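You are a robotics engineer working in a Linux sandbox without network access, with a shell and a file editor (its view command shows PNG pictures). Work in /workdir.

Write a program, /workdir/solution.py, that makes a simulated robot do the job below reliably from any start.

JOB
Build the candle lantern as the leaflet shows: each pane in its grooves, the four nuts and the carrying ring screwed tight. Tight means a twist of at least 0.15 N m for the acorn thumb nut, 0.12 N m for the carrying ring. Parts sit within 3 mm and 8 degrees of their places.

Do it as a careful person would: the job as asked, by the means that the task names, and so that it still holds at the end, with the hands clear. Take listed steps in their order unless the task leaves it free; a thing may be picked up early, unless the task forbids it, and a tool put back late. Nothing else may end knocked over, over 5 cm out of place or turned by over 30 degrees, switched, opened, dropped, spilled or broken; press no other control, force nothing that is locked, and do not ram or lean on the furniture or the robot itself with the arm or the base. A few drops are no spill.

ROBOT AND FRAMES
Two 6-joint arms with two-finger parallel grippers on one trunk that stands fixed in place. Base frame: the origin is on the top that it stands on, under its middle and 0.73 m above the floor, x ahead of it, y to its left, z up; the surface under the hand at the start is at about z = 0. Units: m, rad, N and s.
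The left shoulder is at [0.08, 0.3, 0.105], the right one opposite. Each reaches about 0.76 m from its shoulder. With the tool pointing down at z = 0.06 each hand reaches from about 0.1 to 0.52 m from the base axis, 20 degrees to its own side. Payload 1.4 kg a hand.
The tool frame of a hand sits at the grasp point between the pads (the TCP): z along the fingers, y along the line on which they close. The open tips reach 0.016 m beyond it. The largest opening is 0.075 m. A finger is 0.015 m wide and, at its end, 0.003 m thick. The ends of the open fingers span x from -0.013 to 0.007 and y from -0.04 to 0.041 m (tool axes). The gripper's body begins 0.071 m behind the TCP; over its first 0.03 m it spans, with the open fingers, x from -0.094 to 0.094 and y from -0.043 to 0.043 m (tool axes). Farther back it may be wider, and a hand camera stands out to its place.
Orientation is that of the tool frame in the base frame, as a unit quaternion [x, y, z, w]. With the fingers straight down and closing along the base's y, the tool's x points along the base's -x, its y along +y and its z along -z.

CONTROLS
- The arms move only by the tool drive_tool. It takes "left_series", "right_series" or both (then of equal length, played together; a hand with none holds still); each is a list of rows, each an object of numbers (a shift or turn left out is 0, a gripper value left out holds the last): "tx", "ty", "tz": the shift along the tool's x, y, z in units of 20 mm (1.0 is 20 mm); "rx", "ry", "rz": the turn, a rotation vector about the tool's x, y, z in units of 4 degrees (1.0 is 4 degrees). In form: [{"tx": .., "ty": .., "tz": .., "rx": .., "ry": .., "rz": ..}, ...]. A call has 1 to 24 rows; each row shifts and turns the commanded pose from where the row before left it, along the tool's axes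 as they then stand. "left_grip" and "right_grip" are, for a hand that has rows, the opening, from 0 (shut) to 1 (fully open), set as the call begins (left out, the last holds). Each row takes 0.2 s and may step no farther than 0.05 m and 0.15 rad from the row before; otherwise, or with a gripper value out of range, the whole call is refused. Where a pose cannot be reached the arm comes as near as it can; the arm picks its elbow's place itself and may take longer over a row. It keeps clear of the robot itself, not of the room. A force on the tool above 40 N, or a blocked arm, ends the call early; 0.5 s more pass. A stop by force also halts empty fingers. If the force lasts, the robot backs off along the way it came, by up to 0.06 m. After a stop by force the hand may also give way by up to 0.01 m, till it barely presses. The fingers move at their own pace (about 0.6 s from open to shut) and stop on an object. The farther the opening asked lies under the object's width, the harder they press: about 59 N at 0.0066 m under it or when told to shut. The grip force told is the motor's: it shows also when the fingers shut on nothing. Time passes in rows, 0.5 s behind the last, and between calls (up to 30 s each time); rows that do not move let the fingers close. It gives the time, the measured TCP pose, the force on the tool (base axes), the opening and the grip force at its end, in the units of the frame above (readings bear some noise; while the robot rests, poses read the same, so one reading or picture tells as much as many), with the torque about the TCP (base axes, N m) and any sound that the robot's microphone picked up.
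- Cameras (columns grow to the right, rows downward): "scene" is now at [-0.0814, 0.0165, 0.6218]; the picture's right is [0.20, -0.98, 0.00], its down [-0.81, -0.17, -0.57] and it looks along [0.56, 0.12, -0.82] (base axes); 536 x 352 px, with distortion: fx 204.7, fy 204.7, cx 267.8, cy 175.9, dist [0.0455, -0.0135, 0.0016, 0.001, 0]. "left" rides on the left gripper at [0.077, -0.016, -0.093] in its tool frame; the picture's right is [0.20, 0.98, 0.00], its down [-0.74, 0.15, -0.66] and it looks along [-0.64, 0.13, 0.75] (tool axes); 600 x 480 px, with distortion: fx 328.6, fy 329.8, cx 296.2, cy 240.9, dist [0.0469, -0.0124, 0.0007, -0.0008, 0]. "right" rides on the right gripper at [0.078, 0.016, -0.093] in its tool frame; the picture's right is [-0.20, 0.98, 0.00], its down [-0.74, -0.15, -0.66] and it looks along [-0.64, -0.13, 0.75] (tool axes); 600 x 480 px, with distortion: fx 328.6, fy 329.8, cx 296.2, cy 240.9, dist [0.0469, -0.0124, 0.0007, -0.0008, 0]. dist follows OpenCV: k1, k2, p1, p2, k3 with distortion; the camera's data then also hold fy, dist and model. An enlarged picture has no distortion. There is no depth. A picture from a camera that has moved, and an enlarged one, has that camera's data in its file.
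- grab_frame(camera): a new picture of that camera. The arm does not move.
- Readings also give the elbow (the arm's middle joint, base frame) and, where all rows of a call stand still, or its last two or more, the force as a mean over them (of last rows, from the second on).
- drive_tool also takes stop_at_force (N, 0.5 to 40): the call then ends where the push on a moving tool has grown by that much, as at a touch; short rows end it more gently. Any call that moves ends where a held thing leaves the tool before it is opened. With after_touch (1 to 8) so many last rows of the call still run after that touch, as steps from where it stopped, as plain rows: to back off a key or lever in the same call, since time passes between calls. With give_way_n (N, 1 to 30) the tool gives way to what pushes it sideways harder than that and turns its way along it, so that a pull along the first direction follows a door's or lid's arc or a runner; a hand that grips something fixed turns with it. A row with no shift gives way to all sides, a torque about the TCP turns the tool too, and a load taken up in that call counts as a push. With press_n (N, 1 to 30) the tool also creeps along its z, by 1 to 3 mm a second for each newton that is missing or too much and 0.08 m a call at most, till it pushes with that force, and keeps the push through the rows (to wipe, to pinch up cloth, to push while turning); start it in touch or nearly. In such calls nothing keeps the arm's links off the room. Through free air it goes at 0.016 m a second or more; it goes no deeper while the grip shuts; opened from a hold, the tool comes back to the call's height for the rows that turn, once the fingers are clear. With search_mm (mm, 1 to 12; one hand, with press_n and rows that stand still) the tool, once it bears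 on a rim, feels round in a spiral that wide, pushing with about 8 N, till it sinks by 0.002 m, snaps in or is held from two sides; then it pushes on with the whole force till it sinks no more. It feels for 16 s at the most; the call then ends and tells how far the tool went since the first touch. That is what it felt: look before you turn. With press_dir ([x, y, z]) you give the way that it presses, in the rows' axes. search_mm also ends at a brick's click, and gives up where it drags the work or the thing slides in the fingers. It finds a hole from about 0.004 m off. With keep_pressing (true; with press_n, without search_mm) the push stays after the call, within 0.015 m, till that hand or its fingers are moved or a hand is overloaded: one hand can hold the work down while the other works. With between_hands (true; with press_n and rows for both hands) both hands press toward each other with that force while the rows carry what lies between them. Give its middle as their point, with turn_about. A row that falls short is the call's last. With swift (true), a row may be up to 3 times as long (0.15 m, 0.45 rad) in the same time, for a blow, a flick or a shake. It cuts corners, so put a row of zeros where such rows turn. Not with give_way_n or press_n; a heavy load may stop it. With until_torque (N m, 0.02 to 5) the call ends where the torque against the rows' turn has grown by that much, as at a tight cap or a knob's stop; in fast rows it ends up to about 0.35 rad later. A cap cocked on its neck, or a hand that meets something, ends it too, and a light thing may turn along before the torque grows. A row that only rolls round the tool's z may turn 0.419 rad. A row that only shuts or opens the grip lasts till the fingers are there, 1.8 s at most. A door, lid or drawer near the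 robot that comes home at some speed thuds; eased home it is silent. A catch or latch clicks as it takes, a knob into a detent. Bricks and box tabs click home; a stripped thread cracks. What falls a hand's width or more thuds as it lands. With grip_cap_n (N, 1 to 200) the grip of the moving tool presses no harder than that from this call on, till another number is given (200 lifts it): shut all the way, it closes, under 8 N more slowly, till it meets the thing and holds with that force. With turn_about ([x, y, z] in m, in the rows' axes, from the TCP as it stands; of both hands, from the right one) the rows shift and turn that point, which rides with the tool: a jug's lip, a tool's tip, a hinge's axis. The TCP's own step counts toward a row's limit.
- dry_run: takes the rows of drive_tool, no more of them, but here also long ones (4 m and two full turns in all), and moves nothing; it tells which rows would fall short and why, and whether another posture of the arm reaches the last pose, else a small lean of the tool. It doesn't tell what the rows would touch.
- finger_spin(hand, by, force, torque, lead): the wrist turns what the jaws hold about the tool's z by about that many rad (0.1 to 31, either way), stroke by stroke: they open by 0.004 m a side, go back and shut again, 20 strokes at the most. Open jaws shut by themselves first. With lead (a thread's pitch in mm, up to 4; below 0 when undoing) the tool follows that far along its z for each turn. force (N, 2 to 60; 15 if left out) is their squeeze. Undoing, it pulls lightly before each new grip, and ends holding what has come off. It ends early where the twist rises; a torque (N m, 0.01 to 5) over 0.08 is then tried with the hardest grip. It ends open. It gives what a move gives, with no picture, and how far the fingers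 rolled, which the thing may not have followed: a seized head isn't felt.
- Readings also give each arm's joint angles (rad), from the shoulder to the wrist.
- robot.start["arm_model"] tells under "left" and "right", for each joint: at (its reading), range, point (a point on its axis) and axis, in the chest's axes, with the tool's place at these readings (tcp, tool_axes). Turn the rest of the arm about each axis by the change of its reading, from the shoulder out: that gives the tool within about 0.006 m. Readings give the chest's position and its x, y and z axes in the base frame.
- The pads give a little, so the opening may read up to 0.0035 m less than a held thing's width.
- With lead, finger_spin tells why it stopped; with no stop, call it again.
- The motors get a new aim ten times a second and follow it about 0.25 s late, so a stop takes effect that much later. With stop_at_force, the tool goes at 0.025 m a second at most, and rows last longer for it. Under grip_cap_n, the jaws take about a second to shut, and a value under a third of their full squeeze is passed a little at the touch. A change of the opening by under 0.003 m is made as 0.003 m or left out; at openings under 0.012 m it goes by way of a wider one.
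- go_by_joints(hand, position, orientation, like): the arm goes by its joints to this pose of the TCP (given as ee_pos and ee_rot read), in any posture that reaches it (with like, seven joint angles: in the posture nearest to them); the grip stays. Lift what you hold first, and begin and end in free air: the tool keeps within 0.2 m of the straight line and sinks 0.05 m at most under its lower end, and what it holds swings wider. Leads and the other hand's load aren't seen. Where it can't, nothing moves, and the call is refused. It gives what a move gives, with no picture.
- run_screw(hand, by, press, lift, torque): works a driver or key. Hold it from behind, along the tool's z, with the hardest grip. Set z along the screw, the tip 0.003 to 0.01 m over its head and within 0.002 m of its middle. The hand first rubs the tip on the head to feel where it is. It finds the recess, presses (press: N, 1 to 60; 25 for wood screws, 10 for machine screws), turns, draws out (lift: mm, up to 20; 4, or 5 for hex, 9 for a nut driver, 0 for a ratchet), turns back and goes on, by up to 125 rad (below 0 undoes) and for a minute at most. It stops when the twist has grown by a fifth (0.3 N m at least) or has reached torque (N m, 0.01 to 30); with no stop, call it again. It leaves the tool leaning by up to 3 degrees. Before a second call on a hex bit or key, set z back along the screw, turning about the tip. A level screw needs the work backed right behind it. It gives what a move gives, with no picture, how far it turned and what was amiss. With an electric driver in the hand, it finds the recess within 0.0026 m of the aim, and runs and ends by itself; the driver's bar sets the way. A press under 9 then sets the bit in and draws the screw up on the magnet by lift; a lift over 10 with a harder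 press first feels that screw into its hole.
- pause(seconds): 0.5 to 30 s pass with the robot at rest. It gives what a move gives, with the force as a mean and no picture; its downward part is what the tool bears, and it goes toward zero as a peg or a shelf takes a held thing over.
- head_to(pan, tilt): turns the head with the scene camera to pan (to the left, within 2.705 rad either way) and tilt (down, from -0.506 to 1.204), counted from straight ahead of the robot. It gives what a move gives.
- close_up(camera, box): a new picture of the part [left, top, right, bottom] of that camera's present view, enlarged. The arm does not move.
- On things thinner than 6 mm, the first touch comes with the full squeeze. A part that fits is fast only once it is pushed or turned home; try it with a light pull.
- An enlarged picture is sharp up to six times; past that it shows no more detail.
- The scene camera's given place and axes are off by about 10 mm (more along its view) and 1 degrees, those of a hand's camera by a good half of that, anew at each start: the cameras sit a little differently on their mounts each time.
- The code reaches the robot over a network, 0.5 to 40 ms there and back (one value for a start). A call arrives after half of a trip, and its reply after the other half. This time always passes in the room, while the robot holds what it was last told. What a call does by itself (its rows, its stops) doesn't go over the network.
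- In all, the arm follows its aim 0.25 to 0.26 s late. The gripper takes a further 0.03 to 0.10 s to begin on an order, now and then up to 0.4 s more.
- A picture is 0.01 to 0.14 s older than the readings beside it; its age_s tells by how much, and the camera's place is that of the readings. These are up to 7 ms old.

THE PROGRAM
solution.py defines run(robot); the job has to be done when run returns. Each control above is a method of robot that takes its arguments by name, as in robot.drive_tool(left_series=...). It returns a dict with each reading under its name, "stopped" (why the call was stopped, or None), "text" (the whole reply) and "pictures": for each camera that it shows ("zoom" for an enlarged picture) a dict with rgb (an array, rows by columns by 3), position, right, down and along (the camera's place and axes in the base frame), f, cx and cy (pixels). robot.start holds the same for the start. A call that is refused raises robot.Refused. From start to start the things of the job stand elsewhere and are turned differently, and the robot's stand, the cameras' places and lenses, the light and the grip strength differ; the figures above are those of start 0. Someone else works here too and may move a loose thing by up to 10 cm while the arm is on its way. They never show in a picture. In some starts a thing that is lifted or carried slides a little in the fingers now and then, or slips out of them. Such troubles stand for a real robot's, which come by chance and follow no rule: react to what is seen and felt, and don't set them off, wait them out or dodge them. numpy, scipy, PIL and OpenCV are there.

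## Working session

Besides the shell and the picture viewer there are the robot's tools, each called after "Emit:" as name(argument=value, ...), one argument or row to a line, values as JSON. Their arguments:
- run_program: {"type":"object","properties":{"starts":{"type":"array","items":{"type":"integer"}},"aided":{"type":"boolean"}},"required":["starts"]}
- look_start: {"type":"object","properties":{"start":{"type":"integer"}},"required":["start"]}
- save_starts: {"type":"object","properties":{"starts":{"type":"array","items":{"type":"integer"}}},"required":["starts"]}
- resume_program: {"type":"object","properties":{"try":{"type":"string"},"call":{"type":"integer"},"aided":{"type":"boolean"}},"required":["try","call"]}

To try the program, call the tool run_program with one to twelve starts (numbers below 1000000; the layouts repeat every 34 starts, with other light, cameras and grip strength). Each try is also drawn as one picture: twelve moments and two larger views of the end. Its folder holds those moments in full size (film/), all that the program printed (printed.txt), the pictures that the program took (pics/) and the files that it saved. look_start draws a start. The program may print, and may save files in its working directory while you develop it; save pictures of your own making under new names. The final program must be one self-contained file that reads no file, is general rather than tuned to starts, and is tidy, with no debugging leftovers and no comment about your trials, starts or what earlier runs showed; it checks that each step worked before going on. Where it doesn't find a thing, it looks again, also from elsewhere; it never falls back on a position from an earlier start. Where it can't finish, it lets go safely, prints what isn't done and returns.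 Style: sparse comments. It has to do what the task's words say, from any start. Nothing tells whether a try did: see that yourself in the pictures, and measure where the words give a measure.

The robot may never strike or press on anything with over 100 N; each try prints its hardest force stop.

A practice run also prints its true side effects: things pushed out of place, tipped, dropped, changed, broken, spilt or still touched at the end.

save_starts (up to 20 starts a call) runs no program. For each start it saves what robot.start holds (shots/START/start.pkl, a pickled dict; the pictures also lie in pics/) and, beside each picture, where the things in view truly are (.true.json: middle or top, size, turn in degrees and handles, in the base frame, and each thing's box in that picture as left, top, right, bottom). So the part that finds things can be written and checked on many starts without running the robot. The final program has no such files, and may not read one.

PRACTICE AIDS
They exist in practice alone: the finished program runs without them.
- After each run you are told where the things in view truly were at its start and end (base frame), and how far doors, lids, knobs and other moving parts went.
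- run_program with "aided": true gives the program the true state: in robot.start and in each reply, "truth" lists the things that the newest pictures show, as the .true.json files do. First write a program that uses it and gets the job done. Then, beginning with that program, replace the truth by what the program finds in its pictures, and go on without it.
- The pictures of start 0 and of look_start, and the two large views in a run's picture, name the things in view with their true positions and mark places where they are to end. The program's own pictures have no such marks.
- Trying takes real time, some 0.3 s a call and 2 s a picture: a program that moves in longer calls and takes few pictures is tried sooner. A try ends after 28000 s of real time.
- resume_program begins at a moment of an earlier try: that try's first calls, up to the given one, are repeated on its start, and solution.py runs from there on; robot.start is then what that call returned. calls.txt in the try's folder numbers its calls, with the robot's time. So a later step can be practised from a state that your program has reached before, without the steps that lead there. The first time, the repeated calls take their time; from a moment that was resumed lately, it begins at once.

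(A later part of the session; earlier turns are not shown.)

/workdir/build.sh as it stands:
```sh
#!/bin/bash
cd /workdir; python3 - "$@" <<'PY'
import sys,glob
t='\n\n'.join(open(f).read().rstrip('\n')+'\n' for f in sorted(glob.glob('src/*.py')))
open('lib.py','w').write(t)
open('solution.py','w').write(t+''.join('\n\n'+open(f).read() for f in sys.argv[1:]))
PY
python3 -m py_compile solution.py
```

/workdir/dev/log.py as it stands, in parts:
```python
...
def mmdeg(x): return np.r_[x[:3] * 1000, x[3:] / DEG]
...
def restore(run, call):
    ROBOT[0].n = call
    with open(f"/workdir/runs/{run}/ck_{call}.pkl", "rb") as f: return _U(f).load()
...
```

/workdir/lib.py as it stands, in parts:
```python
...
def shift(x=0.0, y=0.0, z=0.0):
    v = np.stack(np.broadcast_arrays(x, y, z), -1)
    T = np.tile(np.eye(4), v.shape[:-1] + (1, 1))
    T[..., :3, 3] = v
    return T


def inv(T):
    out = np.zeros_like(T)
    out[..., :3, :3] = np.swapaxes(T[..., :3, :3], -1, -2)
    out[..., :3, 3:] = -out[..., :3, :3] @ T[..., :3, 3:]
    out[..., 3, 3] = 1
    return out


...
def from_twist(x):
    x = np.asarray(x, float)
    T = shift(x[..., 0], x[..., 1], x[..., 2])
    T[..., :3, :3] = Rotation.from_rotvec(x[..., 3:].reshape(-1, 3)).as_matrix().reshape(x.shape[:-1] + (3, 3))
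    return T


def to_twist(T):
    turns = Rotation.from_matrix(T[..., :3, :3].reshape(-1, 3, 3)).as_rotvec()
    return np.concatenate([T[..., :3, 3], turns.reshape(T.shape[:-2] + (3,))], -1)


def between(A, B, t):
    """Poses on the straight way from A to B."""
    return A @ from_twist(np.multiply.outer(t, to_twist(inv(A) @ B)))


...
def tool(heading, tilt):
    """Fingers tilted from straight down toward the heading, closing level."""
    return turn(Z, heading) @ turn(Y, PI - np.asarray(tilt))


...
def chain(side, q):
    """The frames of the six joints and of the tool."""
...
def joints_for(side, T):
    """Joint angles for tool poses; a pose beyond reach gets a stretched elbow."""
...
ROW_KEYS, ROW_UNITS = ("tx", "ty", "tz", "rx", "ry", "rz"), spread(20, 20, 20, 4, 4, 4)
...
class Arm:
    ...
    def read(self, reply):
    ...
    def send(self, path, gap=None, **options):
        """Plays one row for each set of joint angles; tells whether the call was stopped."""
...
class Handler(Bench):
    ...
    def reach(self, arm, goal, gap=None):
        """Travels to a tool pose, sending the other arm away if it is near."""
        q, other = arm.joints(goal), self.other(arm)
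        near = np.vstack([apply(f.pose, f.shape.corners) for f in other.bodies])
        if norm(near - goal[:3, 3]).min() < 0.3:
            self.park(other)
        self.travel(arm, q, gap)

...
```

```bash
cd /workdir && cat src/70_handle.py src/80_job.py dev/r3.py dev/r4.py dev/p1.py dev/d0.py; cat runs/018_start10/printed.txt | head -80
```

```text
# ---------------------------------------------------------- handling parts

HOVER = 0.045
ROUND = turn(Z, degrees(0, 345, 15))
TWO_WAYS = turn(Z, degrees(0, 180, 180))


class Hold:
    """The ways to hold one kind of part: poses of the tool in the part's frame."""

    def __init__(self, grips, symmetry, width, gap, force, play):
        self.grips, self.symmetry = grips, symmetry
        self.width, self.gap, self.force, self.play = width * MM, gap * MM, force, play


def pinch(height, tilt, depth, along=0.0):
    """Tool poses that put the point this far beyond the TCP at this height of the part (mm)."""
    return shift(np.multiply(along, MM), 0, np.multiply(height, MM)) @ tool(0, tilt) @ shift(z=-depth * MM)


HOLDS = {
    "socket": Hold(pinch(30.5, degrees(0, 50, 5), 8), ROUND, 42, 52, 25, spread(1.5, 0.4, 1.5, 0.7, 2, 0.7)),
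    "candle": Hold(pinch(54, degrees(0, 60, 5), 5), ROUND, 35, 46, 25, spread(1.5, 0.4, 1.5, 0.7, 2, 0.7)),
    "post": Hold(inv(LYING) @ pinch(11.5, grid(degrees(-40, 50, 5), [0, 22, 44])[0], 7, grid(degrees(-40, 50, 5), [0, 22, 44])[1]),
                 np.array([np.eye(4), shift(z=POST_LENGTH) @ turn(X, PI)]), 20, 32, 45, spread(1.5, 0.3, 1.5, 0.4, 2, 0.4)),
    "pane": Hold(pinch(108, degrees(-50, 50, 5), 2), TWO_WAYS, 3, 22, 30, spread(2, 0.3, 2, 0.5, 2, 0.7)),
    "roof": Hold(pinch(59.5, degrees(0, 50, 5), 0), ROUND, 40, 54, 59, spread(1.5, 0.4, 1.5, 0.7, 3, 0.7)),
    "nut": Hold(pinch(14, degrees(0, 50, 5), 5), ROUND, 22, 34, 20, spread(1.5, 0.4, 1.5, 0.7, 2, 0.7)),
    "ring": Hold(pinch(42, degrees(-50, 55, 5), 2), TWO_WAYS, 9, 26, 25, spread(1.5, 0.3, 1.5, 0.5, 2, 0.7)),
}


def stacked(poses, top, step=0.015):
    """The poses on the way up from each pose."""
    return above(poses[..., None, :, :], np.linspace(0, top, int(top / step) + 2))


class Handler(Bench):
    """Picks parts up and sets them down."""

    def ease(self, arm, ways, gap, ignore):
        """How comfortably the hand can follow each way: below 0.2 not at all, 1 well."""
        q = arm.joints(ways)
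        score = np.minimum(slack(arm.side, q).min(-1) / 0.3, 1.5)
        score[abs(np.diff(q, axis=-2)).max((-1, -2)) > 1] = -1
        good = score > 0.2
        if good.any():
            room = arm.clearance(q[good].reshape(-1, 6), self.obstacles(arm, ignore, False), gap, headroom=0.008)
            room = room.reshape(good.sum(), -1).min(1) / 0.012
            score[good] = 0.9 * np.minimum(score[good], room) + 0.05 * (score[good] + room)
        return score

    def best_grips(self, arm, part, poses, top):
        """For each grip, the ease at the best of these poses of the part, and which that is."""
        hold = HOLDS[part.name]
        score = self.ease(arm, stacked(poses[:, None] @ hold.grips, top), hold.gap, [part])
        return score.max(0), score.argmax(0)

    def plan(self, part, source, targets, top):
        """The best arm, grip, symmetry at the source, and target."""
        hold, plans = HOLDS[part.name], []
        for arm in self.arms:
            first, way = self.best_grips(arm, part, source @ hold.symmetry, HOVER)
            if first.max() > 0.2:
                second, target = self.best_grips(arm, part, targets, top)
                score = np.minimum(np.minimum(first, second), 1) + 0.05 * np.minimum(second, 1.5) * (first > 0.2)
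                k = score.argmax()
                plans.append((score[k], arm, hold.grips[k], hold.symmetry[way[k]], targets[target[k]]))
        return max(plans, key=lambda p: p[0], default=(0, None, None, None, None))

    def outline_points(self, part, margin):
        corners = apply(part.pose, part.shape.cloud)
        return np.vstack([corners + margin * d for d in np.r_[np.eye(3), -np.eye(3)]])

    def locate(self, arm, part, doubt=5):
        """Finds a resting part anew with the hand's camera."""
        view = arm.look(self.outline_points(part, 2 * doubt * MM))
        fit = Fit([view], [[part]], {part: freedom(part, doubt, 3), arm.hand: spread(1.5, 1.5, 1.5, 0.4, 0.4, 0.4)}, self.bodies())
        log("locate", part.name, fit.quality(part), mmdeg((fit.x * fit.sigmas)[:6]), mmdeg((fit.x * fit.sigmas)[6:]), fit=fit)
        if fit.quality(part) < 0.5:
            fit.undo()
            raise Lost(f"the {part.name} is not where it was")
        arm.trust()

    def reach(self, arm, goal, gap=None):
        """Travels to a tool pose, sending the other arm away if it is near."""
        q, other = arm.joints(goal), self.other(arm)
        near = np.vstack([apply(f.pose, f.shape.corners) for f in other.bodies])
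        if norm(near - goal[:3, 3]).min() < 0.3:
            self.park(other)
        self.travel(arm, q, gap)

    def pick(self, arm, part, grip):
        hold = HOLDS[part.name]
        self.reach(arm, above(part.pose @ grip, HOVER), hold.gap)
        self.locate(arm, part)
        arm.glide(above(part.pose @ grip, 0.03))
        self.locate(arm, part, 2)
        arm.settle(above(part.pose @ grip, 0.03))
        arm.glide(part.pose @ grip)
        arm.settle(part.pose @ grip, 0.001)
        log("at grip", mmdeg(to_twist(inv(part.pose @ grip) @ arm.hand.pose)))
        self.close_on(arm, part)

    def close_on(self, arm, part):
        hold = HOLDS[part.name]
        arm.grip(0, hold.force)
        log("gripped", part.name, arm.gap * 1000, arm.squeeze)
        if not hold.width - 0.005 < arm.gap < hold.width + 0.002:
            arm.grip(hold.gap)
            self.rise(arm, HOVER)
            raise Lost(f"the fingers missed the {part.name}")
        part.attach(arm.grasp)
        part.T = shift(y=-apply(part.T, part.shape.core)[Y]) @ part.T
        arm.load, arm.held_gap = part, arm.gap

    def let_go(self, arm, parent=None):
        part, arm.load = arm.load, None
        part.attach(parent)
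        arm.grasp.T = np.eye(4)
        arm.grip(HOLDS[part.name].gap)

    def rise(self, arm, height, pace=0.4):
        """Goes straight up as far as the arm can, by this height at most."""
        way = stacked(arm.commanded, height, 0.005)
        way = way[np.cumprod(slack(arm.side, arm.joints(way)) > 0.03, dtype=bool)]
        if len(way) > 1:
            arm.follow(way, pace)

    def inspect(self, arm, focus, doubt=1.0):
        """Fits the held part and the lantern in the pictures of the hand's and the scene camera."""
        part = arm.load
        lantern = [self.base] + [f for f in self.things if f.parent is self.base]
        points = np.vstack([apply(f.pose, f.shape.cloud) for f in lantern + [part]])
        near = points[norm(points - focus) < 0.125]
        views = [arm.look(near), self.head.look(points)]
        free = {arm.grasp: doubt * HOLDS[part.name].play, arm.hand: doubt * spread(1.5, 1.5, 1.5, 0.4, 0.4, 0.4),
                self.base: freedom(self.base, doubt, 0.5 * doubt), self.head.frame: spread(0.3, 0.3, 0.5, 0.05, 0.05, 0.05)}
        fit = Fit(views, [[part], lantern], free, self.bodies())
        log("inspect", part.name, [round(fit.quality(*g, view=v), 2) for g in ([part], lantern) for v in views],
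            *map(mmdeg, (fit.x * fit.sigmas).reshape(-1, 6)[:3]), fit=fit)
        if fit.quality(part) < 0.4 or fit.quality(*lantern) < 0.4:
            fit.undo()
            return False
        fit.undo(self.head.frame)
        arm.trust()
        return True

    def hand_for(self, arm, pose):
        """The tool pose that puts the held part at this pose."""
        return pose @ inv(arm.grasp.T @ arm.load.T)

    def line_up(self, arm, seat, height, within):
        """Brings the held part to this height over its seat, which is given in the base's frame."""
        for attempt in range(5):
            arm.settle(self.hand_for(arm, self.base.pose @ above(seat, height)), 0.0004)
            focus = (self.base.pose @ above(seat, height))[:3, 3]
            if not self.inspect(arm, focus) and not self.inspect(arm, focus, 5):
                raise Lost(f"the {arm.load.name} or the lantern is not where it was")
            miss = to_twist(inv(self.base.pose @ above(seat, height)) @ arm.load.pose)
            log("miss", mmdeg(miss))
            if norm(miss[:2]) < within and abs(miss[2]) < 0.002 and norm(miss[3:]) < 0.8 * DEG:
                return

    def depth(self, arm, seat):
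        """How far the held part is above its seat."""
        return (inv(self.base.pose @ seat) @ arm.load.pose)[2, 3]

    def lower(self, arm, seat, height, pace=0.1, **options):
        stopped = arm.glide(self.hand_for(arm, self.base.pose @ above(seat, height)), pace, **options)
        log("lowered", height * 1000, mmdeg(to_twist(inv(self.base.pose @ seat) @ arm.load.pose)), arm.force, stopped)
        return self.depth(arm, seat)

    def insert(self, arm, seat, entry):
        """Lowers the held part into its seat; it meets its guide at the entry height."""
        self.line_up(arm, seat, entry + 0.014, 0.002)
        for attempt in range(4):
            self.line_up(arm, seat, entry + 0.004, 0.0005)
            if self.lower(arm, seat, entry - 0.007) < entry - 0.0035:
                break
            self.lower(arm, seat, entry + 0.006)
        else:
            raise Trouble(f"the {arm.load.name} does not go in")
        return self.lower(arm, seat, -0.004, 0.2, stop_at_force=20)

    def fetch(self, part, seats, top):
        """Picks the part up and carries it to this height over one of its seats."""
        score, arm, grip, way, target = self.plan(part, part.pose, self.base.pose @ seats, top)
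        log("plan", part.name, score, arm and arm.name)
        if score < 0.2:
            raise Trouble(f"no arm can bring the {part.name} to its place")
        seat = inv(self.base.pose) @ target
        part.T = part.T @ way
        self.pick(arm, part, grip)
        self.rise(arm, 0.13)
        self.reach(arm, self.hand_for(arm, self.base.pose @ above(seat, top)))
        return arm, seat
# ------------------------------------------------------------------ the job

class Builder(Handler):
    def prepare(self):
        self.clear_the_view()
        self.survey()
        self.calibration = Calibration(self.arms, self.head, self.base)
        for arm in self.arms:
            self.find_mount(arm, arm.camera.whole)
        self.sight_base(None, 1)
        for arm in self.arms:
            self.calibrate(arm)
            self.park(arm)
        self.survey()

    def fit_round(self, name, floor, entry):
        """Lowers the socket or the candle between the rods."""
        top = ROD_TOP + 0.015 - floor
        arm, seat = self.fetch(self.loose(name)[0], above(ROUND, floor), top)
        self.line_up(arm, seat, top, 0.002)
        self.insert(arm, seat, entry - floor)
        self.let_go(arm, self.base)
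        self.rise(arm, top)
@guarded
def run(robot):
    b = Builder(robot); b.prepare()
    log("calibrated", b.misses, b.base.T[:2, 3], yaw_of(b.base.T) / DEG)
    checkpoint(b, "prepared")
    b.fit_round("socket", FLOOR, PEG_TOP); checkpoint(b, "socket")
    b.fit_round("candle", FLOOR + CUP_FLOOR, FLOOR + CUP_TOP); checkpoint(b, "candle")
@guarded
def run(robot):
    b = restore("017_start10", 189); arm = b.right; L = []
    goal = b.base.pose @ shift(z=0.23); goal = shift(*goal[:3, 3]) @ tool(0.9, 0.7)
    b.reach(arm, goal); q0 = arm.aim.copy()
    def step(q, rows=1):
        arm.send(np.tile(q, (rows, 1))); L.append((q - q0, arm.q - q0, robot.last["clock"], arm.force))
    step(q0); step(q0, 10)
    for s in [1, 2, 3, 4, 6, 8, 10, 12, 10, 8, 6, 4, 2, 0, -2, -4, -6, -8, -10, -12, -12, 0, 12, 0]: step(q0 + s * 1e-3 * np.array([1, 1, 1, 2, 2, 2]))
    for amp in (1, 1, -1):
        t = np.arange(12); arm.send(q0 + (amp * (-1.0) ** (t // 2) * (1 - t / 11))[:, None] * 1e-2 * np.array([1, 1, 1, 2, 2, 2])); L.append((0 * q0, arm.q - q0, robot.last["clock"], arm.force))
    for a, q, t, f in L: print(f"{t:.1f} {a[0] * 1e3:4.0f}", (q * 1e3).round(1), (q - a).__mul__(1e3).round(1), f)
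    print(robot.last["text"])
from d0 import *
import lib,time,sys
lib.log=lambda *a,**k:0
class Fake:
    def __init__(s,n): s.start=pickle.load(open(f'/workdir/shots/{n}/start.pkl','rb'))
def world(d):
    v,th,D=load(d);b=Builder(Fake(d.split('start')[-1]))
    for a in b.arms:a.update(b.parking(a));a.aim=a.q
    b.base=[t for t in th if t.name=='base'][0];F=Finder(v,[])
    for t in th:
        if t.name=='post':t.T=t.T
    th=[t for t in th if t.name not in('ring','pane')];F.known+=th
    b.things=th+F.find_leaflet()+F.find_rack(SLOTS)+F.find('ring',1)
    return b
def tilt(T): return round(float(np.arctan2(T[0,2],-T[2,2])/DEG))
if __name__=='__main__':
  for d in PANOS:
    b=world(d);o=[];t0=time.process_time()
    for n,seats,top in(('socket',above(ROUND,FLOOR),.154),('candle',above(ROUND,FLOOR+.02),.134),('roof',above(ROUND[::6],.143),.03)):
        p=b.loose(n)[0];s,arm,g,w,t=b.plan(p,p.pose,b.base.pose@seats,top);o.append(f'{n} {s:.2f} {arm and arm.name[0]} {tilt(g) if arm else 0}')
    for p in b.loose('post'):
        s,arm,g,w,t=b.plan(p,p.pose,np.vstack([b.base.pose@above(c,FLOOR)@ROUND for c in CORNERS[:1]]),.153);o.append(f'post {s:.2f} {arm and arm.name[0]} {tilt(g) if arm else 0}')
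    print(d[-7:],' | '.join(o),'%.1fs'%(time.process_time()-t0))
from util import *
import glob
KINDS = dict(base="base", socket="socket", candle="wax", post="post", pane="pane", roof="roof", nut="nut", ring="ring")
def kind_of(t): return [k for k, w in KINDS.items() if w in t["name"].split()][0]
def truth_pose(t):
    k = kind_of(t); x, y, z = t["centre"]; yaw = t.get("yaw", 0) * DEG
    if k == "post": return flat(x, y, yaw + PI / 2, z) @ turn(Y, PI / 2) @ shift(z=-POST_LENGTH / 2)
    return flat(x, y, yaw, 0.006 if k == "pane" else 0)
def load(d):
    D=pickle.load(open(d+'/pano.pkl','rb'));v=View(dict(rgb=cv2.imread(d+'/pano.png')[...,::-1].copy(),**D['pano']),Frame('cam'));v.frame.T=v.told
    return v,[Frame(kind_of(t),truth_pose(t),shape=SHAPES[kind_of(t)]) for t in D['truth']],D
PANOS=[f[:-9] for f in sorted(glob.glob('/workdir/runs/01[34]*/pano.pkl'))]
if __name__=='__main__':
    S={}
    for d in PANOS:
        v,th,D=load(d);some=[t for t in th if t.name in('base','post','roof','socket','candle')]
        fit=Fit([v],[some],{v.frame:spread(6,6,12,.8,.8,.8)});print(d[-7:],round(fit.quality(*some),2),fit.x*fit.sigmas*[1e3,1e3,1e3,57,57,57])
        L=np.log(cv2.GaussianBlur(v.rgb.astype(np.float32),(0,0),1)+10)
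        x,y=grid(np.arange(0,.55,.01),np.arange(-.5,.5,.01));P=v.sample(v.project(np.c_[x,y,0*x])[None],L)[0];tb=np.median(P,0)
        F=lambda p:np.c_[p.mean(1),p[:,0]-p[:,1],p[:,1]-p[:,2]]
        S.setdefault('table',[]).append(F(P-tb))
        for t in th:
            c=t.shape.cloud;m=c.mean(0)
            if t.name=='base':c=c[c[:,2]<.023];m=c.mean(0)
            S.setdefault(t.name,[]).append(F(v.sample(v.project(apply(t.pose,m+.6*(c-m)))[None],L)[0]-tb))
    for k,a in S.items(): print(k,*[np.percentile(np.vstack(a)[:,i],[5,25,50,75,95]) for i in range(3)])
212.5    0 [ 0.3 -2.7  5.6  0.   1.   2.8] [ 0.3 -2.7  5.6  0.   1.   2.8] [1.7 2.4 1.6]
215.0    0 [ 0.3 -2.7  5.6  0.   1.   2.8] [ 0.3 -2.7  5.6  0.   1.   2.8] [1.3 1.9 2.5]
215.8    1 [2.7 0.3 2.5 3.  2.6 2.7] [ 1.7 -0.7  1.5  1.   0.6  0.7] [1.7 3.5 4.2]
216.5    2 [2.2 1.9 6.  2.3 1.3 0.9] [ 0.2 -0.1  4.  -1.7 -2.7 -3.1] [1.3 1.8 1.4]
217.2    3 [5.2 1.2 7.6 0.6 8.3 7.9] [ 2.2 -1.8  4.6 -5.4  2.3  1.9] [ 1.3 -0.4 -0.2]
218.0    4 [ 6.3  2.6  7.6  5.4 10.   7.5] [ 2.3 -1.4  3.6 -2.6  2.  -0.5] [-0.9 -2.7 -1.8]
218.7    6 [ 7.  11.2  0.7 14.1  9.6 15.3] [ 1.   5.2 -5.3  2.1 -2.4  3.3] [-0.9 -2.6 -2.4]
219.4    8 [ 7.1  5.9 12.  12.9  9.6 16.5] [-0.9 -2.1  4.  -3.1 -6.4  0.5] [1.6 1.6 2.3]
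220.2   10 [10.9  7.4 15.8 14.6 18.2 19. ] [ 0.9 -2.6  5.8 -5.4 -1.8 -1. ] [2.9 3.1 2.9]
220.9   12 [14.9 13.1 11.8 21.8 28.9 25. ] [ 2.9  1.1 -0.2 -2.2  4.9  1. ] [-0.4 -3.3 -1.8]
221.6   10 [13.4 12.1  6.2 24.1 25.3 23.7] [ 3.4  2.1 -3.8  4.1  5.3  3.7] [-1.2 -2.9 -2.6]
222.3    8 [ 7.7 12.   4.6 21.6 13.5 17.7] [-0.3  4.  -3.4  5.6 -2.5  1.7] [-2.7 -1.2 -5.2]
223.1    6 [12.2  7.9  6.1 13.8 19.8 19.4] [6.2 1.9 0.1 1.8 7.8 7.4] [1.4 2.1 1.6]
223.8    4 [ 5.8  6.2  2.2 10.1  8.1 13.5] [ 1.8  2.2 -1.8  2.1  0.1  5.5] [-1.1 -1.2 -3.2]
224.6    2 [5.8 4.5 0.  7.1 6.4 5.4] [ 3.8  2.5 -2.   3.1  2.4  1.4] [-2.4 -3.6 -5.3]
225.4    0 [3.7 2.4 0.9 1.3 2.4 5.7] [3.7 2.4 0.9 1.3 2.4 5.7] [-2.2 -3.9 -3.8]
226.2   -2 [ 2.1 -1.6  0.5 -3.5  0.1 -4.9] [ 4.1  0.4  2.5  0.5  4.1 -0.9] [-0.6 -3.3 -3.3]
226.9   -4 [-3.7 -2.2 -7.2 -2.  -5.6 -4.6] [ 0.3  1.8 -3.2  6.   2.4  3.4] [-1.   1.4  0. ]
227.8   -6 [ -1.2  -5.8  -7.1 -10.5  -5.1 -10.3] [ 4.8  0.2 -1.1  1.5  6.9  1.7] [-2.2 -4.  -5.1]
228.5   -8 [ -4.3  -6.4 -11.3 -11.8  -8.2 -11.1] [ 3.7  1.6 -3.3  4.2  7.8  4.9] [0.2 1.6 1.4]
229.2  -10 [ -9.4  -9.2  -9.4 -18.1 -17.6 -15.3] [0.6 0.8 0.6 1.9 2.4 4.7] [-0.9  1.6 -3.7]
229.9  -12 [-11.5 -11.4 -12.4 -23.  -20.4 -21.2] [ 0.5  0.6 -0.4  1.   3.6  2.8] [-2.  -0.2 -3.2]
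230.7  -12 [-11.8 -11.2 -12.6 -23.  -20.7 -21.4] [ 0.2  0.8 -0.6  1.   3.3  2.6] [-1.5 -0.7 -2.5]
231.4    0 [-1.2  1.3 -2.1 -0.2 -6.2  0.3] [-1.2  1.3 -2.1 -0.2 -6.2  0.3] [-1.2 -3.7 -2.5]
232.1   12 [12.3 11.6 10.5 23.2 21.3 25.2] [ 0.3 -0.4 -1.5 -0.8 -2.7  1.2] [-0.4 -3.2 -3.3]
232.9    0 [-1.   5.6 -7.9  8.4 -0.1  6.9] [-1.   5.6 -7.9  8.4 -0.1  6.9] [-1.  -1.4 -2.2]
235.8    0 [ 1.6  0.9  0.3 -0.6  2.5  2.5] [ 1.6  0.9  0.3 -0.6  2.5  2.5] [1.8 3.1 4.4]
238.7    0 [ 1.9  1.7  0.9 -1.9  2.7  2.7] [ 1.9  1.7  0.9 -1.9  2.7  2.7] [1.4 2.1 2. ]
241.7    0 [ 0.5 -2.6  5.4 -1.4  1.7 -3. ] [ 0.5 -2.6  5.4 -1.4  1.7 -3. ] [1.6 2.6 1.6]
clock: 241.7
left_ee_pos: [-0.2158, 0.6823, 0.2299]
left_ee_rot: [0.831, -0.422, -0.324, -0.165]
left_ft_force: [0.2, -0.2, -0.1]
left_ft_torque: [0.03, -0.02, 0.07]
left_finger_gap: 0.0525
left_finger_force: 0.1
left_joint angles: [-2.196, 0.318, 0.0, 1.169, 0.913, 1.574, 0.005]
left_elbow: [-0.0002, 0.383, 0.3559]
right_ee_pos: [0.2611, 0.0112, 0.2445]
right_ee_rot: [-0.415, 0.827, 0.177, 0.335]
right_ft_force: [1.6, 2.6, 1.6]
right_ft_torque: [-0.04, 0.05, 0.0]
right_finger_gap: 0.0458
right_finger_force: 0.0
right_joint angles: [1.007, -0.099, 0.0, 1.592, 0.873, 1.609, 0.061]
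right_elbow: [0.0569, -0.3049, 0.3681]
right joints allow a turn about the tool's z of: [2.094, -2.094]
chest position: [-0.0, 0.0, 0.1053]
chest axes: [[1.0, 0.0, 0.0], [0.0, 1.0, 0.0], [0.0, 0.0, 1.0]]
head pan, tilt: [0.0, 1.049]
```

View /workdir/start0/pics/000_scene.png

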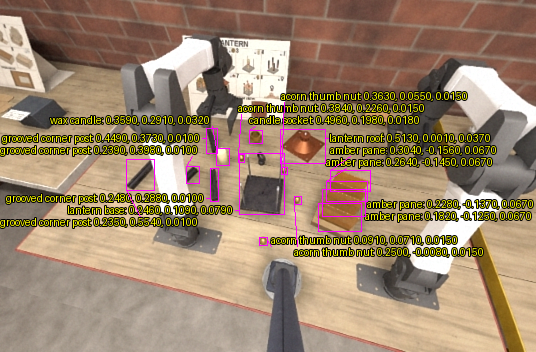

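```bash
cd /workdir && cat > dev/r4.py <<'EOF'
@guarded
def run(robot):
    b = restore("017_start10", 189); arm = b.right
    goal = b.base.pose @ shift(z=0.23); goal = shift(*goal[:3, 3]) @ tool(0.9, 0.7)
    b.reach(arm, goal); T0 = chain(-1, arm.aim)[-1]; rng = np.random.default_rng(0)
    def line(T, n): return joints_for(-1, between(chain(-1, arm.aim)[-1], T, np.linspace(0, 1, n + 1)[1:]))
    def mode(name, f, n=10):
        E = []
        for k in range(n):
            T = shift(*rng.normal(size=2) * 0.001, 0.005 * (k % 2)) @ T0
            f(T); M = chain(-1, arm.q)[-1]; E.append(np.r_[(M - T)[:3, 3] * 1000, (arm.q - arm.aim) * 1000])
        E = np.array(E); print(name, "mean", E.mean(0).round(1), "sd", E.std(0).round(1), "updown", (E[1::2] - E[::2]).mean(0)[:3].round(1), flush=True)
    mode("1row", lambda T: arm.send(line(T, 1)))
    mode("6rows", lambda T: arm.send(line(T, 6)))
    mode("1+6still", lambda T: arm.send(line(T, 1)[[0] * 7]))
    mode("stopf", lambda T: arm.send(line(T, 2), stop_at_force=35))
    def tiny(T):
        q = line(T, 1)[0]; arm.send(q + np.outer(np.arange(7)[::-1], [1, 1, 1, 1, 1, 1]) * 1e-4)
    mode("1+6tiny", tiny)
    def two(T):
        arm.send(line(T, 2)); q = arm.aim; arm.send([q + 1e-4])
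    mode("again tiny", two)
    def wig(T):
        q = line(T, 1)[0]; arm.send(q + np.outer([1, -.7, .5, -.3, .15, 0], [1, 1, 1, 2, 2, 2]) * 6e-3)
    mode("wiggle", wig)
    def circ(T):
        a = np.arange(8) * 1.6; r = np.linspace(.002, 0, 8); arm.send(joints_for(-1, shift(r * np.cos(a), r * np.sin(a)) @ T))
    mode("spiral", circ)
    mode("20rows", lambda T: arm.send(line(T, 20)), 6)
EOF
./build.sh dev/log.py dev/r4.py
```

```text
(no output)
```

Emit:
resume_program(
  try="017_start10",
  call=189,
)

```text
start 10: the program ran to its end; ended at 367 s after 97 calls; force stops 0; side effects: none; picture: runs/019_start10/film.png
truly, at the start (base frame, m): lantern base middle [0.268, -0.002, 0.079], turned -8.0 degrees; candle socket middle [0.192, 0.197, 0.018], turned -44.0 degrees; wax candle middle [0.294, -0.186, 0.032], turned -51.0 degrees; grooved corner post middle [0.424, 0.173, 0.01], turned -105.0 degrees; amber pane middle [0.39, -0.264, 0.067], turned -129.0 degrees; grooved corner post middle [0.338, 0.228, 0.01], turned -93.0 degrees; amber pane middle [0.427, -0.294, 0.067], turned -129.0 degrees; grooved corner post middle [0.277, 0.311, 0.01], turned -91.0 degrees; amber pane middle [0.455, -0.317, 0.067], turned -129.0 degrees; grooved corner post middle [0.231, 0.391, 0.01], turned -121.0 degrees; amber pane middle [0.488, -0.343, 0.067], turned -129.0 degrees; lantern roof middle [0.442, 0.009, 0.037], turned -169.0 degrees; acorn thumb nut middle [0.501, -0.128, 0.015], turned -146.0 degrees; acorn thumb nut middle [0.23, -0.118, 0.015], turned -79.0 degrees; acorn thumb nut middle [0.555, -0.136, 0.015], turned 123.0 degrees; acorn thumb nut middle [0.351, -0.111, 0.015], turned 69.0 degrees
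truly, at the end (base frame, m): lantern base middle [0.268, -0.002, 0.079], turned -8.0 degrees; candle socket middle [0.268, -0.003, 0.036], turned -113.0 degrees; wax candle middle [0.268, -0.002, 0.07], turned -69.0 degrees; grooved corner post middle [0.424, 0.173, 0.01], turned -105.0 degrees; amber pane middle [0.39, -0.264, 0.067], turned -129.0 degrees; grooved corner post middle [0.338, 0.228, 0.01], turned -93.0 degrees; amber pane middle [0.427, -0.294, 0.067], turned -129.0 degrees; grooved corner post middle [0.277, 0.311, 0.01], turned -91.0 degrees; amber pane middle [0.455, -0.317, 0.067], turned -129.0 degrees; grooved corner post middle [0.231, 0.391, 0.01], turned -121.0 degrees; amber pane middle [0.488, -0.343, 0.067], turned -129.0 degrees; lantern roof middle [0.442, 0.009, 0.037], turned -169.0 degrees; acorn thumb nut middle [0.23, -0.118, 0.015], turned -79.0 degrees; acorn thumb nut middle [0.555, -0.136, 0.015], turned 123.0 degrees; acorn thumb nut middle [0.351, -0.111, 0.015], turned 69.0 degrees; carrying ring middle [0.41, -0.121, 0.029], turned 103.0 degrees
1row mean [-0.2  0.1 -0.4  0.2 -0.5  2.3 -1.7 -0.   2.6] sd [0.3 0.3 0.4 0.8 2.2 3.7 3.8 1.8 1.2] updown [0.1 0.2 0.2]
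6rows mean [ 0.7 -0.2 -0.6 -2.7  0.   2.6 -2.7 -2.   0.5] sd [0.4 0.7 0.4 1.8 2.4 3.8 4.8 1.8 1.5] updown [0.7 0.6 0.3]
1+6still mean [ 0.7 -0.4 -1.5 -3.6 -1.2  7.  -5.2 -3.3 -0.5] sd [0.4 0.4 0.5 1.3 1.6 3.  3.8 2.2 1.4] updown [0.6 0.6 0.1]
stopf mean [ 0.7 -0.1 -1.1 -3.1 -0.2  4.7 -4.2 -2.9  0.3] sd [0.4 0.5 0.4 1.4 2.3 3.9 4.2 2.3 1.9] updown [0.2 0.5 0.4]
1+6tiny mean [ 0.5  1.7 -1.9  0.1  4.3  3.8 -7.7 -2.   2.1] sd [0.6 1.  0.5 1.4 3.2 1.9 3.2 1.2 1.1] updown [0.7 0.8 0.4]
again tiny mean [  1.2   3.   -2.    1.8   8.1   1.4 -10.7   2.4   6.2] sd [0.4 0.5 0.6 1.1 2.  3.4 3.9 2.2 2.6] updown [0.2 0.7 0. ]
wiggle mean [  1.9   2.8  -1.9   1.    7.5   2.9 -13.2   4.1   4. ] sd [0.6 0.4 0.6 1.7 2.6 3.3 2.3 1.4 1.6] updown [-0.3 -0.1 -0.3]
spiral mean [ 2.7  2.8 -0.9 -0.7 10.2 -3.6 -9.8  3.4  0.7] sd [0.5 0.4 0.9 1.4 1.5 3.9 2.1 1.4 1.2] updown [0.2 0.3 0.7]
20rows mean [  4.7   1.6   0.6  -8.   12.8 -12.5  -3.2  -0.4  -3.8] sd [0.8 0.7 0.6 2.4 1.3 3.3 4.7 1.4 1.8] updown [0.9 1.  0.2]
```

```bash
cd /workdir && ls runs/019_start10 | head; sed -n '188,200p' runs/019_start10/calls.txt | cut -c1-600
```

```text
calls.txt
film
film.png
printed.txt
solution.py
188 207.9 s drive_tool
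189 210.4 s drive_tool
190 211.8 s drive_tool
191 212.5 s drive_tool
192 213.2 s drive_tool
193 214.0 s drive_tool
194 214.7 s drive_tool
195 215.4 s drive_tool
196 216.2 s drive_tool
197 216.9 s drive_tool
198 217.6 s drive_tool
199 218.3 s drive_tool
200 219.1 s drive_tool
```

```bash
cd /workdir && cat > dev/r4.py <<'EOF'
@guarded
def run(robot):
    b = restore("017_start10", 189); arm = b.right
    goal = b.base.pose @ shift(z=0.23); goal = shift(*goal[:3, 3]) @ tool(0.9, 0.7)
    b.reach(arm, goal); T0 = chain(-1, arm.aim)[-1]
    def go(rows, **kw):
        arm.read(robot.drive_tool(right_series=rows, **kw)); return mmdeg(to_twist(inv(T0) @ chain(-1, arm.q)[-1]))
    print("start", go([{}]))
    for k in range(3): print("tx .004x24", go([dict(tx=.004)] * 24))
    for k in range(2): print("tx -.014x24", go([dict(tx=-.014)] * 24))
    for k in range(2): print("ry .004x24", go([dict(ry=.004)] * 24))
    for k in range(2): print("ry -.014x24", go([dict(ry=-.014)] * 24))
    E = np.array([go([dict(ty=.25 * (-1) ** k)]) for k in range(24)])
    print("ty +-5", E[1::2].T.round(1))
    E = np.array([go([dict(tz=.05 * (-1) ** k)] * 5) for k in range(24)])
    print("tz +-5 in 5", E[1::2].T.round(1))
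EOF
./build.sh dev/log.py dev/r4.py
```

```text
(no output)
```

Emit:
resume_program(
  try="017_start10",
  call=189,
)

```text
start 10: the program ran to its end; ended at 315 s after 59 calls; force stops 0; side effects: none; picture: runs/020_start10/film.png
truly, at the start (base frame, m): lantern base middle [0.268, -0.002, 0.079], turned -8.0 degrees; candle socket middle [0.192, 0.197, 0.018], turned -44.0 degrees; wax candle middle [0.294, -0.186, 0.032], turned -51.0 degrees; grooved corner post middle [0.424, 0.173, 0.01], turned -105.0 degrees; amber pane middle [0.39, -0.264, 0.067], turned -129.0 degrees; grooved corner post middle [0.338, 0.228, 0.01], turned -93.0 degrees; amber pane middle [0.427, -0.294, 0.067], turned -129.0 degrees; grooved corner post middle [0.277, 0.311, 0.01], turned -91.0 degrees; amber pane middle [0.455, -0.317, 0.067], turned -129.0 degrees; grooved corner post middle [0.231, 0.391, 0.01], turned -121.0 degrees; amber pane middle [0.488, -0.343, 0.067], turned -129.0 degrees; lantern roof middle [0.442, 0.009, 0.037], turned -169.0 degrees; acorn thumb nut middle [0.501, -0.128, 0.015], turned -146.0 degrees; acorn thumb nut middle [0.23, -0.118, 0.015], turned -79.0 degrees; acorn thumb nut middle [0.555, -0.136, 0.015], turned 123.0 degrees; acorn thumb nut middle [0.351, -0.111, 0.015], turned 69.0 degrees
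truly, at the end (base frame, m): lantern base middle [0.268, -0.002, 0.079], turned -8.0 degrees; candle socket middle [0.268, -0.003, 0.036], turned -113.0 degrees; wax candle middle [0.268, -0.002, 0.07], turned -69.0 degrees; grooved corner post middle [0.424, 0.173, 0.01], turned -105.0 degrees; amber pane middle [0.39, -0.264, 0.067], turned -129.0 degrees; grooved corner post middle [0.338, 0.228, 0.01], turned -93.0 degrees; amber pane middle [0.427, -0.294, 0.067], turned -129.0 degrees; grooved corner post middle [0.277, 0.311, 0.01], turned -91.0 degrees; amber pane middle [0.455, -0.317, 0.067], turned -129.0 degrees; grooved corner post middle [0.231, 0.391, 0.01], turned -121.0 degrees; amber pane middle [0.488, -0.343, 0.067], turned -129.0 degrees; lantern roof middle [0.442, 0.009, 0.037], turned -169.0 degrees; acorn thumb nut middle [0.23, -0.118, 0.015], turned -79.0 degrees; acorn thumb nut middle [0.555, -0.136, 0.015], turned 123.0 degrees; acorn thumb nut middle [0.351, -0.111, 0.015], turned 69.0 degrees; carrying ring middle [0.41, -0.121, 0.029], turned 103.0 degrees
start [ 1.57 -0.02  0.06  0.05  0.16  0.14]
tx .004x24 [ 3.66 -0.06  0.24  0.05  0.16  0.14]
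tx .004x24 [ 4.43 -0.67  0.59  0.12  0.01  0.17]
tx .004x24 [ 7.83 -0.21  1.19 -0.01  0.22  0.12]
tx -.014x24 [-0.21 -0.42  0.82  0.07 -0.13  0.19]
tx -.014x24 [-7.07 -0.32 -0.13  0.07 -0.13  0.19]
ry .004x24 [-6.9   0.19  0.56 -0.03  0.51  0.07]
ry .004x24 [-7.    0.67  0.66  0.1   0.93 -0.14]
ry -.014x24 [-6.44  0.06  0.8  -0.07 -0.04 -0.03]
ry -.014x24 [-6.08  0.07  0.45 -0.1  -1.69 -0.09]
ty +-5 [[-5.8 -6.2 -6.5 -7.2 -6.6 -6.9 -6.1 -6.8 -5.6 -6.  -7.2 -6.9]
 [ 1.   0.8  1.1  0.8  0.7  0.7  0.4  0.2  0.4 -0.7  0.2  0.1]
 [ 0.4  0.8  0.5  0.   0.4  0.2  0.4  0.3  0.7  0.5  0.6  0.1]
 [-0.  -0.1  0.   0.1 -0.1  0.   0.1  0.1  0.1  0.1  0.   0. ]
 [-1.6 -1.8 -1.9 -2.  -1.8 -1.9 -1.8 -1.9 -1.8 -1.8 -1.9 -1.9]
 [-0.1 -0.1 -0.1 -0.1 -0.1 -0.  -0.1 -0.1 -0.1 -0.1 -0.1 -0. ]]
tz +-5 in 5 [[-7.5 -7.8 -7.2 -7.5 -7.2 -6.8 -8.1 -7.2 -7.5 -7.4 -7.8 -7.5]
 [-0.1  0.1  0.7  0.4  0.1 -0.   0.1  0.4 -0.5  0.6 -0.3  0.2]
 [ 1.6  1.9  1.2  1.7  1.3  1.4  0.6  1.4  0.5  0.9  1.3  1.3]
 [ 0.1 -0.  -0.  -0.  -0.   0.1  0.  -0.  -0.  -0.1 -0.   0. ]
 [-2.  -1.9 -1.9 -1.9 -1.9 -1.9 -2.  -1.9 -1.9 -1.9 -1.9 -2. ]
 [-0.1 -0.2 -0.2 -0.2 -0.2 -0.1 -0.2 -0.2 -0.2 -0.3 -0.2 -0.2]]
```

```bash
cd /workdir && cat > dev/r4.py <<'EOF'
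@guarded
def run(robot):
    b = restore("017_start10", 189); arm = b.right
    goal = b.base.pose @ shift(z=0.23); goal = shift(*goal[:3, 3]) @ tool(0.9, 0.7)
    b.reach(arm, goal); S = dict(T=chain(-1, arm.aim)[-1])
    def go(rows, **kw):
        arm.read(robot.drive_tool(right_series=rows, **kw))
        for r in rows: S["T"] = S["T"] @ from_twist(np.array([r.get(k, 0) for k in ROW_KEYS]) * ROW_UNITS)
        return mmdeg(to_twist(inv(S["T"]) @ chain(-1, arm.q)[-1]))
    print("start", go([{}]))
    for v in (0.0004, 0.0014, 0.0024):
        print("tx", v, "exp mm", v * 20 * 24 * 4, [go([dict(tx=v, tz=0.02 * (-1) ** k)] * 24) for k in range(4)][-1])
    for v in (0.0014, 0.0024):
        print("ty alone", v, "exp mm", v * 20 * 24 * 3, [go([dict(ty=v)] * 24) for k in range(3)][-1])
    for v in (0.0014, 0.0024):
        print("rz alone", v, "exp deg", v * 4 * 24 * 3, [go([dict(rz=v)] * 24) for k in range(3)][-1])
    E = np.array([go([dict(ty=.25 * (-1) ** k)] + [{}] * 3) for k in range(12)]); print("with still", E[1::2].T.round(1)[:3])
    E = np.array([go([dict(ty=.125 * (-1) ** k)] * 2, stop_at_force=35) for k in range(12)]); print("stopf", E[1::2].T.round(1)[:3])
EOF
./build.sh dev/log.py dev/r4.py
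```

```text
(no output)
```

Emit:
resume_program(
  try="017_start10",
  call=189,
)

```text
start 10: the program ran to its end; ended at 367 s after 50 calls; force stops 0; side effects: none; picture: runs/021_start10/film.png
truly, at the start (base frame, m): lantern base middle [0.268, -0.002, 0.079], turned -8.0 degrees; candle socket middle [0.192, 0.197, 0.018], turned -44.0 degrees; wax candle middle [0.294, -0.186, 0.032], turned -51.0 degrees; grooved corner post middle [0.424, 0.173, 0.01], turned -105.0 degrees; amber pane middle [0.39, -0.264, 0.067], turned -129.0 degrees; grooved corner post middle [0.338, 0.228, 0.01], turned -93.0 degrees; amber pane middle [0.427, -0.294, 0.067], turned -129.0 degrees; grooved corner post middle [0.277, 0.311, 0.01], turned -91.0 degrees; amber pane middle [0.455, -0.317, 0.067], turned -129.0 degrees; grooved corner post middle [0.231, 0.391, 0.01], turned -121.0 degrees; amber pane middle [0.488, -0.343, 0.067], turned -129.0 degrees; lantern roof middle [0.442, 0.009, 0.037], turned -169.0 degrees; acorn thumb nut middle [0.501, -0.128, 0.015], turned -146.0 degrees; acorn thumb nut middle [0.23, -0.118, 0.015], turned -79.0 degrees; acorn thumb nut middle [0.555, -0.136, 0.015], turned 123.0 degrees; acorn thumb nut middle [0.351, -0.111, 0.015], turned 69.0 degrees
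truly, at the end (base frame, m): lantern base middle [0.268, -0.002, 0.079], turned -8.0 degrees; candle socket middle [0.268, -0.003, 0.036], turned -113.0 degrees; wax candle middle [0.268, -0.002, 0.07], turned -69.0 degrees; grooved corner post middle [0.424, 0.173, 0.01], turned -105.0 degrees; amber pane middle [0.39, -0.264, 0.067], turned -129.0 degrees; grooved corner post middle [0.338, 0.228, 0.01], turned -93.0 degrees; amber pane middle [0.427, -0.294, 0.067], turned -129.0 degrees; grooved corner post middle [0.277, 0.311, 0.01], turned -91.0 degrees; amber pane middle [0.455, -0.317, 0.067], turned -129.0 degrees; grooved corner post middle [0.231, 0.391, 0.01], turned -121.0 degrees; amber pane middle [0.488, -0.343, 0.067], turned -129.0 degrees; lantern roof middle [0.442, 0.009, 0.037], turned -169.0 degrees; acorn thumb nut middle [0.23, -0.118, 0.015], turned -79.0 degrees; acorn thumb nut middle [0.555, -0.136, 0.015], turned 123.0 degrees; acorn thumb nut middle [0.351, -0.111, 0.015], turned 69.0 degrees; carrying ring middle [0.41, -0.121, 0.029], turned 103.0 degrees
start [ 1.32  0.51 -0.38 -0.16  0.49  0.02]
tx 0.0004 exp mm 0.768 [-1.45 -0.02  1.86 -0.1   0.33  0.04]
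tx 0.0014 exp mm 2.688 [-3.16  0.87  1.2  -0.19  0.21 -0.03]
tx 0.0024 exp mm 4.608 [-8.37  0.65  1.36 -0.19  0.21 -0.03]
ty alone 0.0014 exp mm 2.016 [-8.41 -1.34  1.12 -0.25  0.03 -0.06]
ty alone 0.0024 exp mm 3.4559999999999995 [-8.39 -5.14  0.96 -0.1   0.1   0.04]
rz alone 0.0014 exp deg 0.4032 [-7.93 -5.81  0.3   0.    0.28  0.15]
rz alone 0.0024 exp deg 0.6912 [-8.   -4.74  0.49  0.05  0.09 -0.01]
with still [[-7.5 -8.4 -8.6 -9.1 -7.6 -7.4]
 [-4.4 -5.1 -4.9 -5.  -5.6 -5.3]
 [ 0.6  0.5  0.5  0.4  0.6  0.7]]
stopf [[-8.  -8.8 -8.3 -7.8 -7.4 -8.6]
 [-5.2 -5.2 -5.6 -4.8 -4.  -5.1]
 [ 0.6  0.   0.7  0.3  0.5  0.6]]
```

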